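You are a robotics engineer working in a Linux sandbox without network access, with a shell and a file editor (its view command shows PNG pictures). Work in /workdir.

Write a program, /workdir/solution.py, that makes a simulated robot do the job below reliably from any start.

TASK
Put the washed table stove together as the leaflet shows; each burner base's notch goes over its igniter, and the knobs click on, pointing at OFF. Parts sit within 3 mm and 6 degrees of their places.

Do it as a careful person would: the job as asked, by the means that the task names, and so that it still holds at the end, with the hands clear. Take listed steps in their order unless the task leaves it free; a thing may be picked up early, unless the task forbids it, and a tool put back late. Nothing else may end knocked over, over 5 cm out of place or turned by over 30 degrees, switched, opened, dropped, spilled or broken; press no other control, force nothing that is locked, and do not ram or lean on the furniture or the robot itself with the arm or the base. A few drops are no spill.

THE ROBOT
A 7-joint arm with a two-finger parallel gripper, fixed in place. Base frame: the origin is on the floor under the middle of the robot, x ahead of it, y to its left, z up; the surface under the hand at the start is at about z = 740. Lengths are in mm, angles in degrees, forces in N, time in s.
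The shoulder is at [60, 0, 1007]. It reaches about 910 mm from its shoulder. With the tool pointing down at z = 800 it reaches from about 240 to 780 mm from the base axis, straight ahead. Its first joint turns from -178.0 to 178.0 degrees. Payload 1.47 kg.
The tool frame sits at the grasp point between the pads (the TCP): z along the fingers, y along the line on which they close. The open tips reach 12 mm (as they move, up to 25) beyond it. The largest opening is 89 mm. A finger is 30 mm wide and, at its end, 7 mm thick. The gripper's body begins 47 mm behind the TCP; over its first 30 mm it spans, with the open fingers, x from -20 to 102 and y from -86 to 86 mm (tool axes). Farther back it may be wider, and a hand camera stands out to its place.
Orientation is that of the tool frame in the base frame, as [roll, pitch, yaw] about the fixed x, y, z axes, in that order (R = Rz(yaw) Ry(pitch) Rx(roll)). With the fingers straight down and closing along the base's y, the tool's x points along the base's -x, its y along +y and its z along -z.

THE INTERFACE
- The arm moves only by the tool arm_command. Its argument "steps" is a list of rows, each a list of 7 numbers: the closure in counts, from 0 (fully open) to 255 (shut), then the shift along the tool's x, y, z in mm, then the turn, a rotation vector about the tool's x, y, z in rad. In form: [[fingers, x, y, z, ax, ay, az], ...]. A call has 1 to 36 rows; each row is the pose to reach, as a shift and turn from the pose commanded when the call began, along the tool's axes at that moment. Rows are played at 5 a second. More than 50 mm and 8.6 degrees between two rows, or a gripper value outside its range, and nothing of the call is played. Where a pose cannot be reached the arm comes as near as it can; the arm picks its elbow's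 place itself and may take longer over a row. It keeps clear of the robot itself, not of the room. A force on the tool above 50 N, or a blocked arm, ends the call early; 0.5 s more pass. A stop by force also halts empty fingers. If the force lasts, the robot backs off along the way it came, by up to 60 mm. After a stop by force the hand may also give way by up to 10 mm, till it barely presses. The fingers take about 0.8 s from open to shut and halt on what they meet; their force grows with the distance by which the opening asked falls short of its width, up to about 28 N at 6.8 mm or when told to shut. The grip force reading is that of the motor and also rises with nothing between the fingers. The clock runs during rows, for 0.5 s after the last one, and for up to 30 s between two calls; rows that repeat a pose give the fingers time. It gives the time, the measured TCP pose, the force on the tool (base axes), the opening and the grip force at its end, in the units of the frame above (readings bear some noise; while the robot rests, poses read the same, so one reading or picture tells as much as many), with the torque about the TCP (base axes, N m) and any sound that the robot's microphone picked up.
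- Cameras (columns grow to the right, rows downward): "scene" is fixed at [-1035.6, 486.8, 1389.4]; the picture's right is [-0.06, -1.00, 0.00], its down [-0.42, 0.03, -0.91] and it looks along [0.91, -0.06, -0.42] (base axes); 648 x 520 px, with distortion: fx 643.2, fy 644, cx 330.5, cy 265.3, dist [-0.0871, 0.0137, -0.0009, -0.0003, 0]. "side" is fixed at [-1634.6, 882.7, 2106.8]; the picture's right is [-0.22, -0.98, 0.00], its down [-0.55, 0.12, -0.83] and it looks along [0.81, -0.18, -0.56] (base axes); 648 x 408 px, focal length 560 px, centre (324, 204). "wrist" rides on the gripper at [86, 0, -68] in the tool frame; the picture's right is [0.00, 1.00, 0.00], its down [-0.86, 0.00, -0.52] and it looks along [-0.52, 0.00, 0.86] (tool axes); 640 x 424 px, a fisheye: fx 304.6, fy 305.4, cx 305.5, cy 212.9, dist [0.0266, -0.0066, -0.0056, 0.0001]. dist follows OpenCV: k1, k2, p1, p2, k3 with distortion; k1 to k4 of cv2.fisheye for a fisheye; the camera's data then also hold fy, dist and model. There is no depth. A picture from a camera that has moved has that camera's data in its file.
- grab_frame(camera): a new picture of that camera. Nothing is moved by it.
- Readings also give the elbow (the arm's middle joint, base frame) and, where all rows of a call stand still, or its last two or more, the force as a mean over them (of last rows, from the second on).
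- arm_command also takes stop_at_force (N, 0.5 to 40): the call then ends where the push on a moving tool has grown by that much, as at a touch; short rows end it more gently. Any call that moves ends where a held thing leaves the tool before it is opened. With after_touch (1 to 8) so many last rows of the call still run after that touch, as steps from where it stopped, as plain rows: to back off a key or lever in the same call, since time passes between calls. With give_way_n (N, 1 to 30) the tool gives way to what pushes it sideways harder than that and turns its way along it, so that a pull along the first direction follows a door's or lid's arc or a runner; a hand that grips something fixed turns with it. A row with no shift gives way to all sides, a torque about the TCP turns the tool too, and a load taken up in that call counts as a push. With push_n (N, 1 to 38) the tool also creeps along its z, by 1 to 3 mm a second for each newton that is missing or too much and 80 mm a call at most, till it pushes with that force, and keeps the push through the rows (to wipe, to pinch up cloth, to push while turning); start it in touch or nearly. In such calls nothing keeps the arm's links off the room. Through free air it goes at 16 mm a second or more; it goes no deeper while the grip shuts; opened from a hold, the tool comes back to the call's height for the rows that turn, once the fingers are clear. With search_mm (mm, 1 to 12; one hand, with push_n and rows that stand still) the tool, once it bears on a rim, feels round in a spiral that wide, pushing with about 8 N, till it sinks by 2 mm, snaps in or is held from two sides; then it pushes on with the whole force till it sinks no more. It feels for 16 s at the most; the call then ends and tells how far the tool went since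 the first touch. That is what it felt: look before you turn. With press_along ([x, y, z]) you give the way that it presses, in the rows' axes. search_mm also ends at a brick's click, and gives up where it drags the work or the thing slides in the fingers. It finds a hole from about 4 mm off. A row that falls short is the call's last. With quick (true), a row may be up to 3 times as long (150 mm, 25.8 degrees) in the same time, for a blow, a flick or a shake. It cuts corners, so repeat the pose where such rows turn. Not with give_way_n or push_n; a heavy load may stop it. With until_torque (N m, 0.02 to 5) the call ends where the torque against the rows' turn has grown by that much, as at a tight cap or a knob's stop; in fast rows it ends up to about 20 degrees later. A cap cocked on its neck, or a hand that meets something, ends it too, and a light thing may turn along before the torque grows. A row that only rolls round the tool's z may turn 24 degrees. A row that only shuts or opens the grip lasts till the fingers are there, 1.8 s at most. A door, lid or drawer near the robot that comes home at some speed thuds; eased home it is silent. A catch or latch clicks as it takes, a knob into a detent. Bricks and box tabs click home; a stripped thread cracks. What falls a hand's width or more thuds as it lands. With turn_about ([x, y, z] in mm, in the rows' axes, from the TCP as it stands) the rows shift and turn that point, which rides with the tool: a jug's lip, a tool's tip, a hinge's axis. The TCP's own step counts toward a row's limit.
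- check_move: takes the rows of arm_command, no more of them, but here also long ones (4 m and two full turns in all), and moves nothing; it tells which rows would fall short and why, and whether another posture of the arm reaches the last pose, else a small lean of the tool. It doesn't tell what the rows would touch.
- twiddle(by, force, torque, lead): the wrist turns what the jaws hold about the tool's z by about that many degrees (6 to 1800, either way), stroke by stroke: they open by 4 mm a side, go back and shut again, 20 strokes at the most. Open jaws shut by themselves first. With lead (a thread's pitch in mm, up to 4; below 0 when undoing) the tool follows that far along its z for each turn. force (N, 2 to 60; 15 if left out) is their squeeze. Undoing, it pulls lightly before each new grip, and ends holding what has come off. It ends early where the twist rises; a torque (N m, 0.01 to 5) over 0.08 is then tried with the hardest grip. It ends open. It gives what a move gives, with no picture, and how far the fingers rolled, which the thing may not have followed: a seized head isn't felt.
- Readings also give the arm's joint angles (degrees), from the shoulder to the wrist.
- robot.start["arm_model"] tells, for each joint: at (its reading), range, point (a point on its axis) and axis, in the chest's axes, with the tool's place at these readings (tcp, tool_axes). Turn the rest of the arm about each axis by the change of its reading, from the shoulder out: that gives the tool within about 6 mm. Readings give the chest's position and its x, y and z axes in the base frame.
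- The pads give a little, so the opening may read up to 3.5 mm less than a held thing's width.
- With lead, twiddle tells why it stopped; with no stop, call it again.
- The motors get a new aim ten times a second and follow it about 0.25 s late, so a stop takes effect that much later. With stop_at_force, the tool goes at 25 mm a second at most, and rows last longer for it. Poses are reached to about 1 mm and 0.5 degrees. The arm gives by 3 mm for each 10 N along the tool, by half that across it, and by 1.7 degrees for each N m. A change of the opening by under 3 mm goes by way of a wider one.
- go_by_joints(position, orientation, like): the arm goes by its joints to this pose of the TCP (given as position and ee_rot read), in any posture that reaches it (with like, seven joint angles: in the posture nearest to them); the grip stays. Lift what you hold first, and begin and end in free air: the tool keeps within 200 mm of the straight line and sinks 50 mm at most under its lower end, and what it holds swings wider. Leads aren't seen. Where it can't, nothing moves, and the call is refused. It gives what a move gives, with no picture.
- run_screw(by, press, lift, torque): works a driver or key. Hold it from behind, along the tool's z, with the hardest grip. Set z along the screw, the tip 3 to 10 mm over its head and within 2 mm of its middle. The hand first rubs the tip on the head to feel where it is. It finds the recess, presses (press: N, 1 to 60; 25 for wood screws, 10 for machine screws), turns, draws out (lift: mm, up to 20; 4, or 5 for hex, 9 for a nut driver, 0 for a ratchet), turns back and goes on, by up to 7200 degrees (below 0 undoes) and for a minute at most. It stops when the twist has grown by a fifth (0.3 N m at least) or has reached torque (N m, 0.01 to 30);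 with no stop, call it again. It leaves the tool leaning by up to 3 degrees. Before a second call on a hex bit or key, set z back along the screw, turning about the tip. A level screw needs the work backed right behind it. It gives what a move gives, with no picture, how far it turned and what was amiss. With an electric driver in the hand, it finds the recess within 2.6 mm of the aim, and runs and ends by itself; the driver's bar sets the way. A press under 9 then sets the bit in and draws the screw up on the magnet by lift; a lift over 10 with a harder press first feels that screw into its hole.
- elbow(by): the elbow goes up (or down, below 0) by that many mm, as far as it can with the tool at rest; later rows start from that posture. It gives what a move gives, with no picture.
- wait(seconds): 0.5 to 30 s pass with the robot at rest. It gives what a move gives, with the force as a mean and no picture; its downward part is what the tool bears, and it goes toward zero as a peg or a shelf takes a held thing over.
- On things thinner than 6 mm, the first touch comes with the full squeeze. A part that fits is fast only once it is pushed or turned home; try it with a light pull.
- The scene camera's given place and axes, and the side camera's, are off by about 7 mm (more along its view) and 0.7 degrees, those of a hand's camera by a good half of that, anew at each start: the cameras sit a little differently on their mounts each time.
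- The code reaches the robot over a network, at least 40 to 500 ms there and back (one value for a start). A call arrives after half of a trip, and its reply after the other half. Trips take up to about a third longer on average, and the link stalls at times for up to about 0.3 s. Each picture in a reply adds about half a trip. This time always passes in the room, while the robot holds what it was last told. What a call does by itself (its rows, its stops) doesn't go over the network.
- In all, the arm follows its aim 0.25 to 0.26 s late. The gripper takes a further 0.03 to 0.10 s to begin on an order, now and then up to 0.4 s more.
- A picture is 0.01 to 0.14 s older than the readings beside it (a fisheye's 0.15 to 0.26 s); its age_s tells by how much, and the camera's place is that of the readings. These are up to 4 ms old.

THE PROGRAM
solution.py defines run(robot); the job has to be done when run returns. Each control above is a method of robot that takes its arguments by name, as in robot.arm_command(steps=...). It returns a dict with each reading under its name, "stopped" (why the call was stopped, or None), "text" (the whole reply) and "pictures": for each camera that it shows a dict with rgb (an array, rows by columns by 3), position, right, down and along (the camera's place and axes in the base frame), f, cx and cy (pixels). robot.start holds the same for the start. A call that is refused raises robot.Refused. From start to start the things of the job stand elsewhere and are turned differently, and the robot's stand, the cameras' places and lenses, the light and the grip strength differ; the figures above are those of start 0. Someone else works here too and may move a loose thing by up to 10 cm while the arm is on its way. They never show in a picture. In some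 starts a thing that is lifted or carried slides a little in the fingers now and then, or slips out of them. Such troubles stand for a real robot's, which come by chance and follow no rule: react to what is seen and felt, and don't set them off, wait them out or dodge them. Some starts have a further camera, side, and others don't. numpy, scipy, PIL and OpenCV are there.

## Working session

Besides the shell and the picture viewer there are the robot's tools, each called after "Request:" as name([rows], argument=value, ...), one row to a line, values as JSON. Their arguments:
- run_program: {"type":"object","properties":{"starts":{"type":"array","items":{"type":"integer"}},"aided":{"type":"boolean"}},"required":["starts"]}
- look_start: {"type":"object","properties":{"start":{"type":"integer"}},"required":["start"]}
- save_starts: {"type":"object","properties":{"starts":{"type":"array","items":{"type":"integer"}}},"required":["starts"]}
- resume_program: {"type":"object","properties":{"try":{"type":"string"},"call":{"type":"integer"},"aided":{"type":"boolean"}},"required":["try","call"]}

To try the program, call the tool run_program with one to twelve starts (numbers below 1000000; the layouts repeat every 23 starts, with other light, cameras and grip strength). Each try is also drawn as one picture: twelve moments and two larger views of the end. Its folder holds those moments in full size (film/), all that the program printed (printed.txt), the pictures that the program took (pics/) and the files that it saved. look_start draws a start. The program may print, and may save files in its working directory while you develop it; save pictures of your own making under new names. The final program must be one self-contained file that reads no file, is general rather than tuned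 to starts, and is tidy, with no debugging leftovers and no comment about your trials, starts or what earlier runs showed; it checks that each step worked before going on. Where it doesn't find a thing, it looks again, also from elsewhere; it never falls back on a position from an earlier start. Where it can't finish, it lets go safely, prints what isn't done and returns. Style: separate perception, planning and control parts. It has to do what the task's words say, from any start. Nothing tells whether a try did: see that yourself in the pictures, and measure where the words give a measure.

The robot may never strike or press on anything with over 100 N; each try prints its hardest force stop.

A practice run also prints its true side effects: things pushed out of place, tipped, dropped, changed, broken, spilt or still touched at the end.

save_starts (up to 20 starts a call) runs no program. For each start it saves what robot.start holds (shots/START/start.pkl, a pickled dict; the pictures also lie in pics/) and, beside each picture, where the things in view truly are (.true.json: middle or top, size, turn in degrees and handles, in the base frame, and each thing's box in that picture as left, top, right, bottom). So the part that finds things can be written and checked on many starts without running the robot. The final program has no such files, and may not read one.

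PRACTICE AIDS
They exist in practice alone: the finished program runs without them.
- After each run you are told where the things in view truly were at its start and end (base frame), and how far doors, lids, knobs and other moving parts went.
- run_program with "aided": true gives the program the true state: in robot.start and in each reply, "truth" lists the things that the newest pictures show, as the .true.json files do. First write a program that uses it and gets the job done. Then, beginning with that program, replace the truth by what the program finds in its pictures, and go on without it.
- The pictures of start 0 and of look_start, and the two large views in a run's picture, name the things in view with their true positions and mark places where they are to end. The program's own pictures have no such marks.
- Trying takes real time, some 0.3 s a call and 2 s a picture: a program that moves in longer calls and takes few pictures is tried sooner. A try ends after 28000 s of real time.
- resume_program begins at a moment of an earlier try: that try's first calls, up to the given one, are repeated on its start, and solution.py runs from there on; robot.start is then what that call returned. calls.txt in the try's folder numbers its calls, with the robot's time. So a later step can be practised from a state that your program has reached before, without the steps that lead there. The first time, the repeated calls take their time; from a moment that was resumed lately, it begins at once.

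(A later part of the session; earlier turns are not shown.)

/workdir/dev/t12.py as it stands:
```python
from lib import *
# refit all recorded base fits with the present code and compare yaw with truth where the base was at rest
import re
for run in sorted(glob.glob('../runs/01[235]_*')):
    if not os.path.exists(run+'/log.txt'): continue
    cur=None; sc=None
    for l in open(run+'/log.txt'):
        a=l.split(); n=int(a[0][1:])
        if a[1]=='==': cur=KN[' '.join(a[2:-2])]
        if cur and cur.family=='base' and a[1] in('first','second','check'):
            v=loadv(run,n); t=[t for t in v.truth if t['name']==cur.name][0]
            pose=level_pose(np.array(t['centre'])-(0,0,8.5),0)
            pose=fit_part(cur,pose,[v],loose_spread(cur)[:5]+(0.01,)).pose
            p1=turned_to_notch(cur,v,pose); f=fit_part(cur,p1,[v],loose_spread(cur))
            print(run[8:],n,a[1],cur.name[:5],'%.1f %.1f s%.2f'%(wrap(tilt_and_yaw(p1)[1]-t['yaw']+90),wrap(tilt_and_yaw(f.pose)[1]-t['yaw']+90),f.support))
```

Request:
run_program(starts=[0,2], aided=true)

```text
start 0: the program ran to its end; ended at 1185 s after 411 calls; force stops 0; side effects: none; picture: runs/016_start0/film.png
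truly, at the start (base frame, mm): table stove middle [297.0, 466.0, 783.0], turned -45.0 degrees; drip pan middle [-122.0, 671.0, 755.0], turned -167.0 degrees; large burner base middle [22.0, 627.0, 756.0], turned -156.0 degrees; large flame ring middle [136.0, 667.0, 754.0], turned -44.0 degrees; large burner cap middle [195.0, 727.0, 755.0], turned -44.0 degrees; wire grate middle [60.0, 792.0, 773.0], turned -44.0 degrees; drip pan middle [494.0, 127.0, 755.0], turned 51.0 degrees; small burner base middle [447.0, 244.0, 756.0], turned -22.0 degrees; small flame ring middle [656.0, 383.0, 746.0], turned -93.0 degrees; small burner cap middle [528.0, 283.0, 755.0], turned -135.0 degrees; wire grate middle [632.0, 223.0, 773.0], turned -47.0 degrees; gas knob middle [78.0, 446.0, 752.0], turned -161.0 degrees; gas knob middle [388.0, 189.0, 760.0], turned -77.0 degrees; small burner board middle [545.0, 204.0, 744.0], turned -47.0 degrees
truly, at the end (base frame, mm): table stove middle [297.0, 466.0, 783.0], turned -45.0 degrees; drip pan middle [-122.0, 671.0, 755.0], turned -167.0 degrees; large burner base middle [240.0, 548.0, 820.0], turned -48.0 degrees; large flame ring middle [241.0, 548.0, 829.0], turned -88.0 degrees; large burner cap middle [241.0, 548.0, 836.0], turned -93.0 degrees; wire grate middle [60.0, 792.0, 773.0], turned -44.0 degrees; drip pan middle [494.0, 127.0, 755.0], turned 51.0 degrees; small burner base middle [379.0, 409.0, 820.0], turned -46.0 degrees; small flame ring middle [379.0, 410.0, 829.0], turned -107.0 degrees; small burner cap middle [380.0, 410.0, 836.0], turned -60.0 degrees; wire grate middle [632.0, 223.0, 773.0], turned -47.0 degrees; gas knob middle [78.0, 446.0, 752.0], turned -161.0 degrees; gas knob middle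 [388.0, 189.0, 760.0], turned -77.0 degrees; small burner board middle [545.0, 204.0, 744.0], turned -47.0 degrees; table stove leaflet middle [536.0, 663.0, 873.0], turned -39.0 degrees
Trouble with the left large burner cap: the fingers did not close on it; trying again.

start 2: the program ran to its end; ended at 1094 s after 407 calls; force stops 0; side effects: none; picture: runs/016_start2/film.png
truly, at the start (base frame, mm): table stove middle [283.0, 452.0, 783.0], turned -46.0 degrees; drip pan middle [-96.0, 660.0, 755.0], turned -178.0 degrees; large burner base middle [33.0, 594.0, 756.0], turned 21.0 degrees; large flame ring middle [139.0, 675.0, 754.0], turned -45.0 degrees; large burner cap middle [198.0, 734.0, 755.0], turned -45.0 degrees; wire grate middle [64.0, 800.0, 773.0], turned -45.0 degrees; drip pan middle [608.0, 88.0, 755.0], turned -10.0 degrees; small burner base middle [461.0, 255.0, 756.0], turned 108.0 degrees; small flame ring middle [619.0, 418.0, 746.0], turned 74.0 degrees; small burner cap middle [564.0, 368.0, 755.0], turned -45.0 degrees; wire grate middle [678.0, 281.0, 773.0], turned 143.0 degrees; gas knob middle [-34.0, 549.0, 757.0], turned 169.0 degrees; gas knob middle [408.0, 102.0, 757.0], turned 140.0 degrees; small burner board middle [544.0, 212.0, 744.0], turned -45.0 degrees
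truly, at the end (base frame, mm): table stove middle [283.0, 452.0, 783.0], turned -46.0 degrees; drip pan middle [-96.0, 660.0, 755.0], turned -178.0 degrees; large burner base middle [227.0, 536.0, 820.0], turned -47.0 degrees; large flame ring middle [227.0, 536.0, 829.0], turned -73.0 degrees; large burner cap middle [227.0, 537.0, 836.0], turned -31.0 degrees; wire grate middle [64.0, 800.0, 773.0], turned -45.0 degrees; drip pan middle [608.0, 88.0, 755.0], turned -10.0 degrees; small burner base middle [363.0, 394.0, 820.0], turned -45.0 degrees; small flame ring middle [364.0, 394.0, 829.0], turned -139.0 degrees; small burner cap middle [364.0, 394.0, 836.0], turned -17.0 degrees; wire grate middle [678.0, 281.0, 773.0], turned 143.0 degrees; gas knob middle [-34.0, 549.0, 757.0], turned 169.0 degrees; gas knob middle [408.0, 102.0, 757.0], turned 140.0 degrees; small burner board middle [544.0, 212.0, 744.0], turned -45.0 degrees; table stove leaflet middle [488.0, 657.0, 873.0], turned -45.0 degrees
```

```bash
cd /workdir; for r in 0 2; do grep -E "==| d[012]\.|hover|down|felt|check|TROUB" runs/016_start$r/log.txt | sed -E 's/ \[[^]]*\] [0-9.]+$//' | cut -c1-100 > /tmp/l$r.txt; done; paste -d'|' <(awk '{printf "%-62s\n",substr($0,1,62)}' /tmp/l0.txt) <(cut -c1-62 /tmp/l2.txt); grep -B4 -A6 TROUB runs/016_start0/log.txt | cut -c1-170; sed -i "s/a=l.split(); n=int/a=l.split()\n        if not re.match(r'v\\\\d',l): continue\n        n=int/" dev/t12.py; cd dev; python3 t12.py | awk '{if ($5>3||$5<-3||$6>1.2||$6<-1.2) print; n++} END {print n}'
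```

```text
v11 == large burner base 0 81.80                              |v11 == large burner base 0 78.90
v15  hover rel(-0.04 -0.00 0.12 | -0.0 0.1 0.0 s0.83 v0.81) 56|v15  hover rel(0.13 -0.02 -0.17 | -0.1 0.3 -0.0 s0.74 v0.81) 5
v15 d0.8 a  0 z -0.2 -0.2 [1.5 0.15 -0.21]                    |v15 d0.8 a  0 z 0.2 0.2 [0.49 -0.14 0.19]
v15 d0.8 a180 z 11.0 -0.3 [-0.20 0.05 -0.31]                  |v15 d0.8 a180 z 0.3 0.3 [-0.51 0.36 0.29]
v15 d0.8 a 90 z -0.2 -0.2 [-0.10 0.45 -0.21]                  |v15 d0.8 a 90 z 0.1 0.1 [0.09 0.46 0.09]
v15 d0.8 a270 z 6.0 -0.3 [-0.20 -0.45 -0.31]                  |v15 d0.8 a270 z 6.4 0.3 [-0.71 -0.54 0.29]
v15 d1.5 a  0 z 5.7 -0.3 [0.90 -0.65 -0.31]                   |v15 d1.5 a  0 z 13.5 0.2 [0.59 -0.14 0.19]
v15 d1.5 a180 z 12.0 -0.7 [-0.30 -0.05 -0.71]                 |v15 d1.5 a180 z 0.3 0.3 [-0.01 -0.04 0.29]
v15 d1.5 a 90 z 13.6 3.0 [0.30 0.75 3.0]                      |v15 d1.5 a 90 z 13.6 0.5 [-0.21 0.26 0.49]
v15 d1.5 a270 z 3.8 -0.4 [-0.20 -0.25 -0.41]                  |v15 d1.5 a270 z 0.5 0.5 [-0.01 -0.64 0.49]
v15 d2.2 a  0 z -0.5 -0.5 [1.3 0.05 -0.51]                    |v15 d2.2 a  0 z 13.7 2.8 [0.49 -0.34 2.8]
v15 d2.2 a180 z 14.5 2.0 [-0.40 0.15 2.0]                     |v15 d2.2 a180 z 1.7 1.1 [-0.11 0.46 1.1]
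v15 d2.2 a 90 z 13.0 -0.6 [-0.30 0.55 -0.61]                  |v15 d2.2 a 90 z 14.9 3.4 [0.09 0.76 3.4]
v15 d2.2 a270 z 12.8 -0.7 [-0.40 -0.25 -0.71]                 |v15 d2.2 a270 z 0.3 0.3 [0.09 0.16 0.29]
v16  hover rel(-0.07 -0.02 -0.30 | 0.0 0.3 -0.0 s0.83 v0.81) 5|v16  hover rel(0.10 -0.00 -0.20 | 0.0 0.3 -0.1 s0.78 v0.81) 56
v16  down [0.22 0.73 -0.20] [-0.50 0.40 0.20] {}              |v16  down [-0.28 -0.38 0.39] [0.30 0.00 -0.50] {}
v18  check True [0.43 0.68 -0.45] 0.61 0.23 0.90 err(-0.7 -0.4|v18  check True [-0.13 -0.38 -0.11] 0.22 -0.13 0.94 err(0.5 -1
v18 == small burner base 1 286.00                             |v18 == small burner base 1 248.40
v22  hover rel(-0.01 -0.04 0.12 | 0.0 0.3 0.0 s0.80 v0.80) 44.|v22  hover rel(0.23 0.03 -0.35 | -0.2 0.4 0.0 s0.79 v0.77) 44.
v22 d0.8 a  0 z 12.9 0.0 [0.58 -0.73 0.04]                    |v22 d0.8 a  0 z 0.8 0.8 [0.99 0.23 0.75]
v22 d0.8 a180 z 13.2 -0.2 [-0.82 0.17 -0.16]                  |v22 d0.8 a180 z 8.6 0.6 [-0.31 0.13 0.55]
v22 d0.8 a 90 z 13.5 -0.1 [-0.02 0.37 -0.06]                  |v22 d0.8 a 90 z 0.9 0.9 [-0.01 0.03 0.85]
v22 d0.8 a270 z -0.3 -0.3 [0.38 -0.63 -0.26]                  |v22 d0.8 a270 z 0.5 0.5 [0.29 -0.47 0.45]
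v22 d1.5 a  0 z 12.8 -0.3 [0.58 -0.33 -0.26]                  |v22 d1.5 a  0 z 13.7 0.7 [0.89 0.23 0.65]
v22 d1.5 a180 z -0.2 -0.2 [-0.82 0.27 -0.16]                  |v22 d1.5 a180 z 13.7 0.8 [-0.41 0.13 0.75]
v22 d1.5 a 90 z 13.4 -0.1 [0.08 0.27 -0.06]                   |v22 d1.5 a 90 z 4.6 0.7 [-0.01 0.93 0.65]
v22 d1.5 a270 z 0.0 0.0 [0.38 -0.73 0.04]                     |v22 d1.5 a270 z 10.8 0.5 [-0.11 0.03 0.45]
v22 d2.2 a  0 z 13.3 13.1 [1.1 0.27 13.1]                     |v22 d2.2 a  0 z 13.4 0.7 [0.79 -0.17 0.65]
v22 d2.2 a180 z 7.0 -0.1 [-0.72 -0.53 -0.06]                  |v22 d2.2 a180 z 15.4 0.4 [-0.41 0.23 0.35]
v22 d2.2 a 90 z 14.7 13.0 [-0.52 1.1 13.0]                    |v22 d2.2 a 90 z 3.8 0.5 [-0.21 0.43 0.45]
v22 d2.2 a270 z 8.3 -0.2 [-0.12 -1.1 -0.16]                   |v22 d2.2 a270 z 14.4 6.7 [0.09 -0.57 6.7]
v23  hover rel(-0.01 -0.14 -0.06 | -0.0 -0.1 0.0 s0.80 v0.79) |v23  hover rel(0.34 0.22 -0.35 | -0.3 0.8 0.0 s0.79 v0.77) 44.
v23  down [0.22 0.67 0.10] [-0.10 -0.20 0.80] {}              |v23  down [-0.01 0.29 3.3] [2.6 3.5 -2.0] {}
v25  check True [0.04 0.23 -0.28] 0.75 0.08 0.94 err(-0.9 -0.4|v23  felt [0.03 0.55 0.39] {}
v25 == large flame ring 0 478.00                              |v25  check True [0.29 0.28 0.10] 0.61 1.05 0.87 err(0.6 -1.6 -
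v29  hover rel(0.07 -0.12 0.18 | 0.0 0.3 -0.0 s0.85 v0.85) 53.|v25 == large flame ring 0 447.80
v29 d0.8 a  0 z 4.7 -0.5 [0.92 0.05 -0.52]                    |v29  hover rel(0.13 -0.10 0.13 | 0.1 0.4 0.0 s0.92 v0.83) 53.7
v29 d0.8 a180 z 4.6 -0.5 [-1.6 0.45 -0.52]                    |v29 d0.8 a  0 z 4.9 -0.1 [1.1 -0.02 -0.11]
v29 d0.8 a 90 z -0.5 -0.5 [1.6 0.95 -0.52]                    |v29 d0.8 a180 z 4.7 -0.4 [-0.89 0.28 -0.41]
v29 d0.8 a270 z 4.4 -0.4 [-0.38 -0.95 -0.42]                  |v29 d0.8 a 90 z 4.8 -0.4 [0.01 1.1 -0.41]
v29 d1.5 a  0 z 4.4 -0.7 [0.82 -0.45 -0.72]                   |v29 d0.8 a270 z -0.2 -0.2 [0.01 -0.32 -0.21]
v29 d1.5 a180 z -0.7 -0.7 [-0.98 1.6 -0.72]                   |v29 d1.5 a  0 z 4.6 -0.3 [0.81 0.18 -0.31]
v29 d1.5 a 90 z -0.8 -0.8 [-0.88 1.0 -0.82]                   |v29 d1.5 a180 z 4.7 -0.7 [-1.5 -0.02 -0.71]
v29 d1.5 a270 z 4.2 3.9 [-0.38 -1.6 3.9]                      |v29 d1.5 a 90 z 4.6 -0.0 [0.01 1.5 -0.01]
v29 d2.2 a  0 z 4.2 4.1 [2.6 -0.45 4.1]                       |v29 d1.5 a270 z -0.5 -0.5 [0.41 -0.72 -0.51]
v29 d2.2 a180 z 4.2 -0.9 [-1.5 0.55 -0.92]                    |v29 d2.2 a  0 z 4.5 4.5 [1.6 -0.52 4.5]
v29 d2.2 a 90 z 4.1 -1.1 [-1.2 1.6 -1.1]                      |v29 d2.2 a180 z 4.5 -0.4 [-1.4 0.28 -0.41]
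v29 d2.2 a270 z 4.1 -1.2 [0.12 -0.65 -1.2]                    |v29 d2.2 a 90 z 4.6 -0.5 [-0.39 1.5 -0.51]
v30  hover rel(-0.24 0.01 -1.04 | -0.1 0.1 -0.0 s0.84 v0.85) 5|v29 d2.2 a270 z 4.3 -0.8 [-0.39 -1.3 -0.81]
v30  down [0.13 0.30 -0.28] [0.20 0.60 -0.10] {}              |v30  hover rel(-0.09 0.19 -0.54 | -0.2 -0.1 -0.0 s0.86 v0.85) 
v32  check True [0.32 -0.41 0.12] 0.67 0.00 0.93 err(-1.4 0.2 |v30  down [-0.55 0.44 4.5] [0.40 0.30 -0.10] {}
v32 == small flame ring 1 659.20                              |v30  felt [-0.26 -0.33 -0.68] {}
v36  hover rel(0.13 0.01 0.04 | 0.3 0.6 0.1 s0.89 v0.83) 40.70|v32  check True [-0.11 0.72 0.22] 0.72 0.00 0.94 err(0.1 -0.7 
v36 d0.8 a  0 z 4.9 -0.0 [-1.7 1.1 -0.02]                     |v32 == small flame ring 1 621.80
v36 d0.8 a180 z -0.0 -0.0 [-0.86 0.27 -0.02]                  |v36  hover rel(-0.15 -0.20 0.04 | 0.2 0.1 -0.1 s0.88 v0.83) 41
v36 d0.8 a 90 z 4.7 -0.1 [-0.56 1.3 -0.12]                    |v36 d0.8 a  0 z 4.8 -0.2 [0.10 -0.43 -0.18]
v36 d0.8 a270 z -0.1 -0.1 [0.74 -0.73 -0.12]                  |v36 d0.8 a180 z 5.0 -0.3 [-0.50 -0.43 -0.28]
v36 d1.5 a  0 z 5.0 -0.2 [1.2 0.07 -0.22]                     |v36 d0.8 a 90 z -0.3 -0.3 [0.20 0.97 -0.28]
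v36 d1.5 a180 z 4.9 -0.2 [-1.7 0.37 -0.22]                    |v36 d0.8 a270 z 4.7 -0.1 [-0.00 -0.83 -0.08]
v36 d1.5 a 90 z 4.8 -0.3 [0.24 1.1 -0.32]                     |v36 d1.5 a  0 z 4.6 -0.4 [1.2 0.67 -0.38]
v36 d1.5 a270 z 4.8 -0.5 [-0.16 -1.3 -0.52]                   |v36 d1.5 a180 z 4.8 -0.3 [-1.2 0.67 -0.28]
v36 d2.2 a  0 z 4.9 4.8 [1.8 -1.0 4.8]                        |v36 d1.5 a 90 z 4.7 -0.2 [-0.20 1.9 -0.18]
v36 d2.2 a180 z 4.6 -0.2 [-1.7 0.27 -0.22]                    |v36 d1.5 a270 z 4.6 -0.4 [0.90 -1.2 -0.38]
v36 d2.2 a 90 z 4.8 -0.2 [0.04 1.9 -0.22]                     |v36 d2.2 a  0 z 4.6 -0.4 [1.9 -0.03 -0.38]
v36 d2.2 a270 z 5.0 -0.2 [-0.46 -1.4 -0.22]                   |v36 d2.2 a180 z 4.5 4.3 [-3.2 0.67 4.3]
v37  hover rel(-0.01 0.06 0.06 | 0.0 0.4 -0.0 s0.86 v0.83) 40.|v36 d2.2 a 90 z 4.6 -0.5 [-0.60 1.9 -0.48]
v37  down [0.50 -0.15 -0.18] [-0.10 -0.60 -0.30] {}           |v36 d2.2 a270 z 4.5 4.4 [-0.60 -2.2 4.4]
v39  check True [0.15 -0.64 -0.01] 1.43 0.00 0.92 err(-1.6 -0.|v37  hover rel(-0.24 0.03 -0.41 | -0.2 -0.2 0.1 s0.88 v0.83) 4
v39 == large burner cap 0 850.50                              |v37  down [-0.20 -0.75 0.06] [-0.60 -0.40 -0.30] {}
v41  TROUBLE the fingers did not close on it                  |v39  check True [0.36 -0.06 -0.03] 0.20 0.00 0.88 err(0.0 -0.9
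v41 == large burner cap 0 875.80                              |v39 == large burner cap 0 817.80
v47  hover rel(0.13 -0.06 -0.25 | 0.1 -0.2 0.0 s0.98 v0.72) 57|v43  hover rel(-0.03 0.09 -0.01 | 0.0 -0.2 -0.0 s0.96 v0.75) 5
v47 d0.8 a  0 z -0.1 -0.1 [0.26 -0.53 -0.06]                  |v43 d0.8 a  0 z 5.5 0.1 [1.5 1.2 0.11]
v47 d0.8 a180 z -0.1 -0.1 [0.16 -0.23 -0.06]                  |v43 d0.8 a180 z 0.0 0.0 [-1.3 -0.35 0.01]
v47 d0.8 a 90 z 3.9 -0.2 [-0.84 1.2 -0.16]                    |v43 d0.8 a 90 z 0.1 0.1 [0.05 0.65 0.11]
v47 d0.8 a270 z -0.1 -0.1 [0.46 -0.33 -0.06]                  |v43 d0.8 a270 z 0.1 0.1 [0.45 -0.35 0.11]
v47 d1.5 a  0 z 0.0 0.0 [1.3 0.37 0.04]                       |v43 d1.5 a  0 z 0.4 0.4 [1.9 0.25 0.41]
v47 d1.5 a180 z -0.2 -0.2 [-1.4 0.27 -0.16]                   |v43 d1.5 a180 z 0.2 0.2 [-1.7 0.35 0.21]
v47 d1.5 a 90 z -0.2 -0.2 [-0.04 1.7 -0.16]                   |v43 d1.5 a 90 z 4.5 0.0 [-1.0 0.75 0.01]
v47 d1.5 a270 z 5.0 -0.2 [-0.54 -1.8 -0.16]                   |v43 d1.5 a270 z 0.0 0.0 [0.65 -1.1 0.01]
v47 d2.2 a  0 z 5.9 -0.1 [1.7 -0.33 -0.06]                    |v43 d2.2 a  0 z 5.1 -0.1 [2.3 0.75 -0.09]
v47 d2.2 a180 z -0.3 -0.3 [-1.7 0.37 -0.26]                   |v43 d2.2 a180 z 6.3 0.0 [-2.1 -0.25 0.01]
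v47 d2.2 a 90 z 5.9 -0.4 [-0.54 2.3 -0.36]                    |v43 d2.2 a 90 z 6.1 -0.1 [-0.15 1.7 -0.09]
v47 d2.2 a270 z 5.2 -0.2 [-0.74 -2.6 -0.16]                   |v43 d2.2 a270 z 0.1 0.1 [-0.05 -1.7 0.11]
v48  hover rel(-0.10 -0.02 -0.31 | 0.1 -0.4 0.0 s0.98 v0.72) 5|v44  hover rel(-0.13 -0.03 -0.17 | 0.1 -0.6 0.0 s0.96 v0.75) 5
v48  down [0.98 0.53 0.06] [0.70 0.70 -0.10] {}               |v44  down [-0.44 0.46 0.37] [0.20 -0.40 0.20] {}
v50  check True [0.58 -1.1 -0.25] 0.36 0.00 0.89 err(-0.7 -0.1|v46  check True [-0.39 1.5 0.28] 3.77 0.00 0.96 err(0.3 -1.7 0
v50 == small burner cap 1 1043.80                             |v46 == small burner cap 1 962.60
v54  hover rel(0.12 0.02 0.29 | 0.2 0.5 0.0 s1.00 v0.69) 45.60|v50  hover rel(0.27 0.09 -0.25 | 0.2 0.1 -0.0 s1.00 v0.69) 45.
v54 d0.8 a  0 z 0.1 0.1 [0.00 0.04 0.11]                      |v50 d0.8 a  0 z 4.7 0.1 [2.0 0.59 0.10]
v54 d0.8 a180 z 0.0 0.0 [-0.80 0.24 0.01]                     |v50 d0.8 a180 z 0.1 0.1 [-0.84 0.79 0.10]
v54 d0.8 a 90 z 4.0 -0.3 [-0.70 0.94 -0.29]                   |v50 d0.8 a 90 z 0.2 0.2 [-0.24 1.3 0.20]
v54 d0.8 a270 z -0.1 -0.1 [0.50 -0.06 -0.09]                  |v50 d0.8 a270 z 0.1 0.1 [0.76 -1.2 0.10]
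v54 d1.5 a  0 z -0.1 -0.1 [0.70 -0.36 -0.09]                  |v50 d1.5 a  0 z 0.0 0.0 [0.96 0.89 0.00]
v54 d1.5 a180 z -0.2 -0.2 [-0.90 0.34 -0.19]                  |v50 d1.5 a180 z 0.3 0.3 [-1.2 -0.61 0.30]
v54 d1.5 a 90 z -0.3 -0.3 [-0.50 0.74 -0.29]                  |v50 d1.5 a 90 z 0.1 0.1 [-0.24 1.9 0.10]
v54 d1.5 a270 z 0.0 0.0 [0.40 -1.1 0.01]                      |v50 d1.5 a270 z 0.1 0.1 [0.56 -1.2 0.10]
v54 d2.2 a  0 z -0.4 -0.4 [1.8 0.14 -0.39]                    |v50 d2.2 a  0 z 6.1 0.2 [2.1 0.09 0.20]
v54 d2.2 a180 z -0.1 -0.1 [-2.2 0.24 -0.09]                   |v50 d2.2 a180 z 0.0 0.0 [-2.3 0.29 0.00]
v54 d2.2 a 90 z 3.7 -0.2 [0.40 1.6 -0.19]                     |v50 d2.2 a 90 z 6.0 0.0 [-0.14 2.0 0.00]
v54 d2.2 a270 z -0.2 -0.2 [0.30 -2.1 -0.19]                   |v50 d2.2 a270 z 0.0 0.0 [0.56 -2.7 0.00]
v55  hover rel(-0.03 -0.02 -0.34 | -0.1 -0.4 -0.0 s0.96 v0.69)|v51  hover rel(0.06 -0.05 -0.23 | -0.0 -0.4 -0.0 s0.98 v0.69) 
v55  down [0.38 -0.08 0.07] [0.10 -1.2 0.70] {}               |v51  down [0.50 -0.05 0.43] [-0.10 0.60 1.3] {}
v57  check True [0.44 -0.52 -0.21] 0.56 -0.00 0.89 err(-1.3 -0|v53  check True [0.51 -0.64 -0.13] 0.83 -0.00 0.86 err(0.6 -1.
v39 == large burner cap 0 850.50
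v40  first err(-1.6 -0.0 -0.0 y-0 t1.1/0) 1.00
v41  second err(-1.6 -0.1 -0.0 y-0 t0.0/0) 0.88 1.00 z 8.00 cost 0.80 14 wind 10.33
v41  shut 0.00 [0.86 0.49 0.75] [-0.04 -0.23 0.76]
v41  TROUBLE the fingers did not close on it
v41 == large burner cap 0 875.80
v42  gone err(73.4 37.9 -0.0 y-0 t0.0/0)
v43  round [('large burner cap', np.float64(0.99), 'err(-0.8 0.3 2.6 y0 t2.9/0)')]
v44  first err(-1.0 -0.4 0.3 y-0 t4.8/0) 1.00
v45  second err(-1.0 -0.4 -0.0 y-0 t0.0/0) 0.93 1.00 z 7.99 cost 0.00 14 wind 34.95
v45  shut 57.40 [0.04 0.32 0.40] [-0.14 0.08 0.10]
013_start5 35 check small -1.0 -1.3 s0.88
48
```

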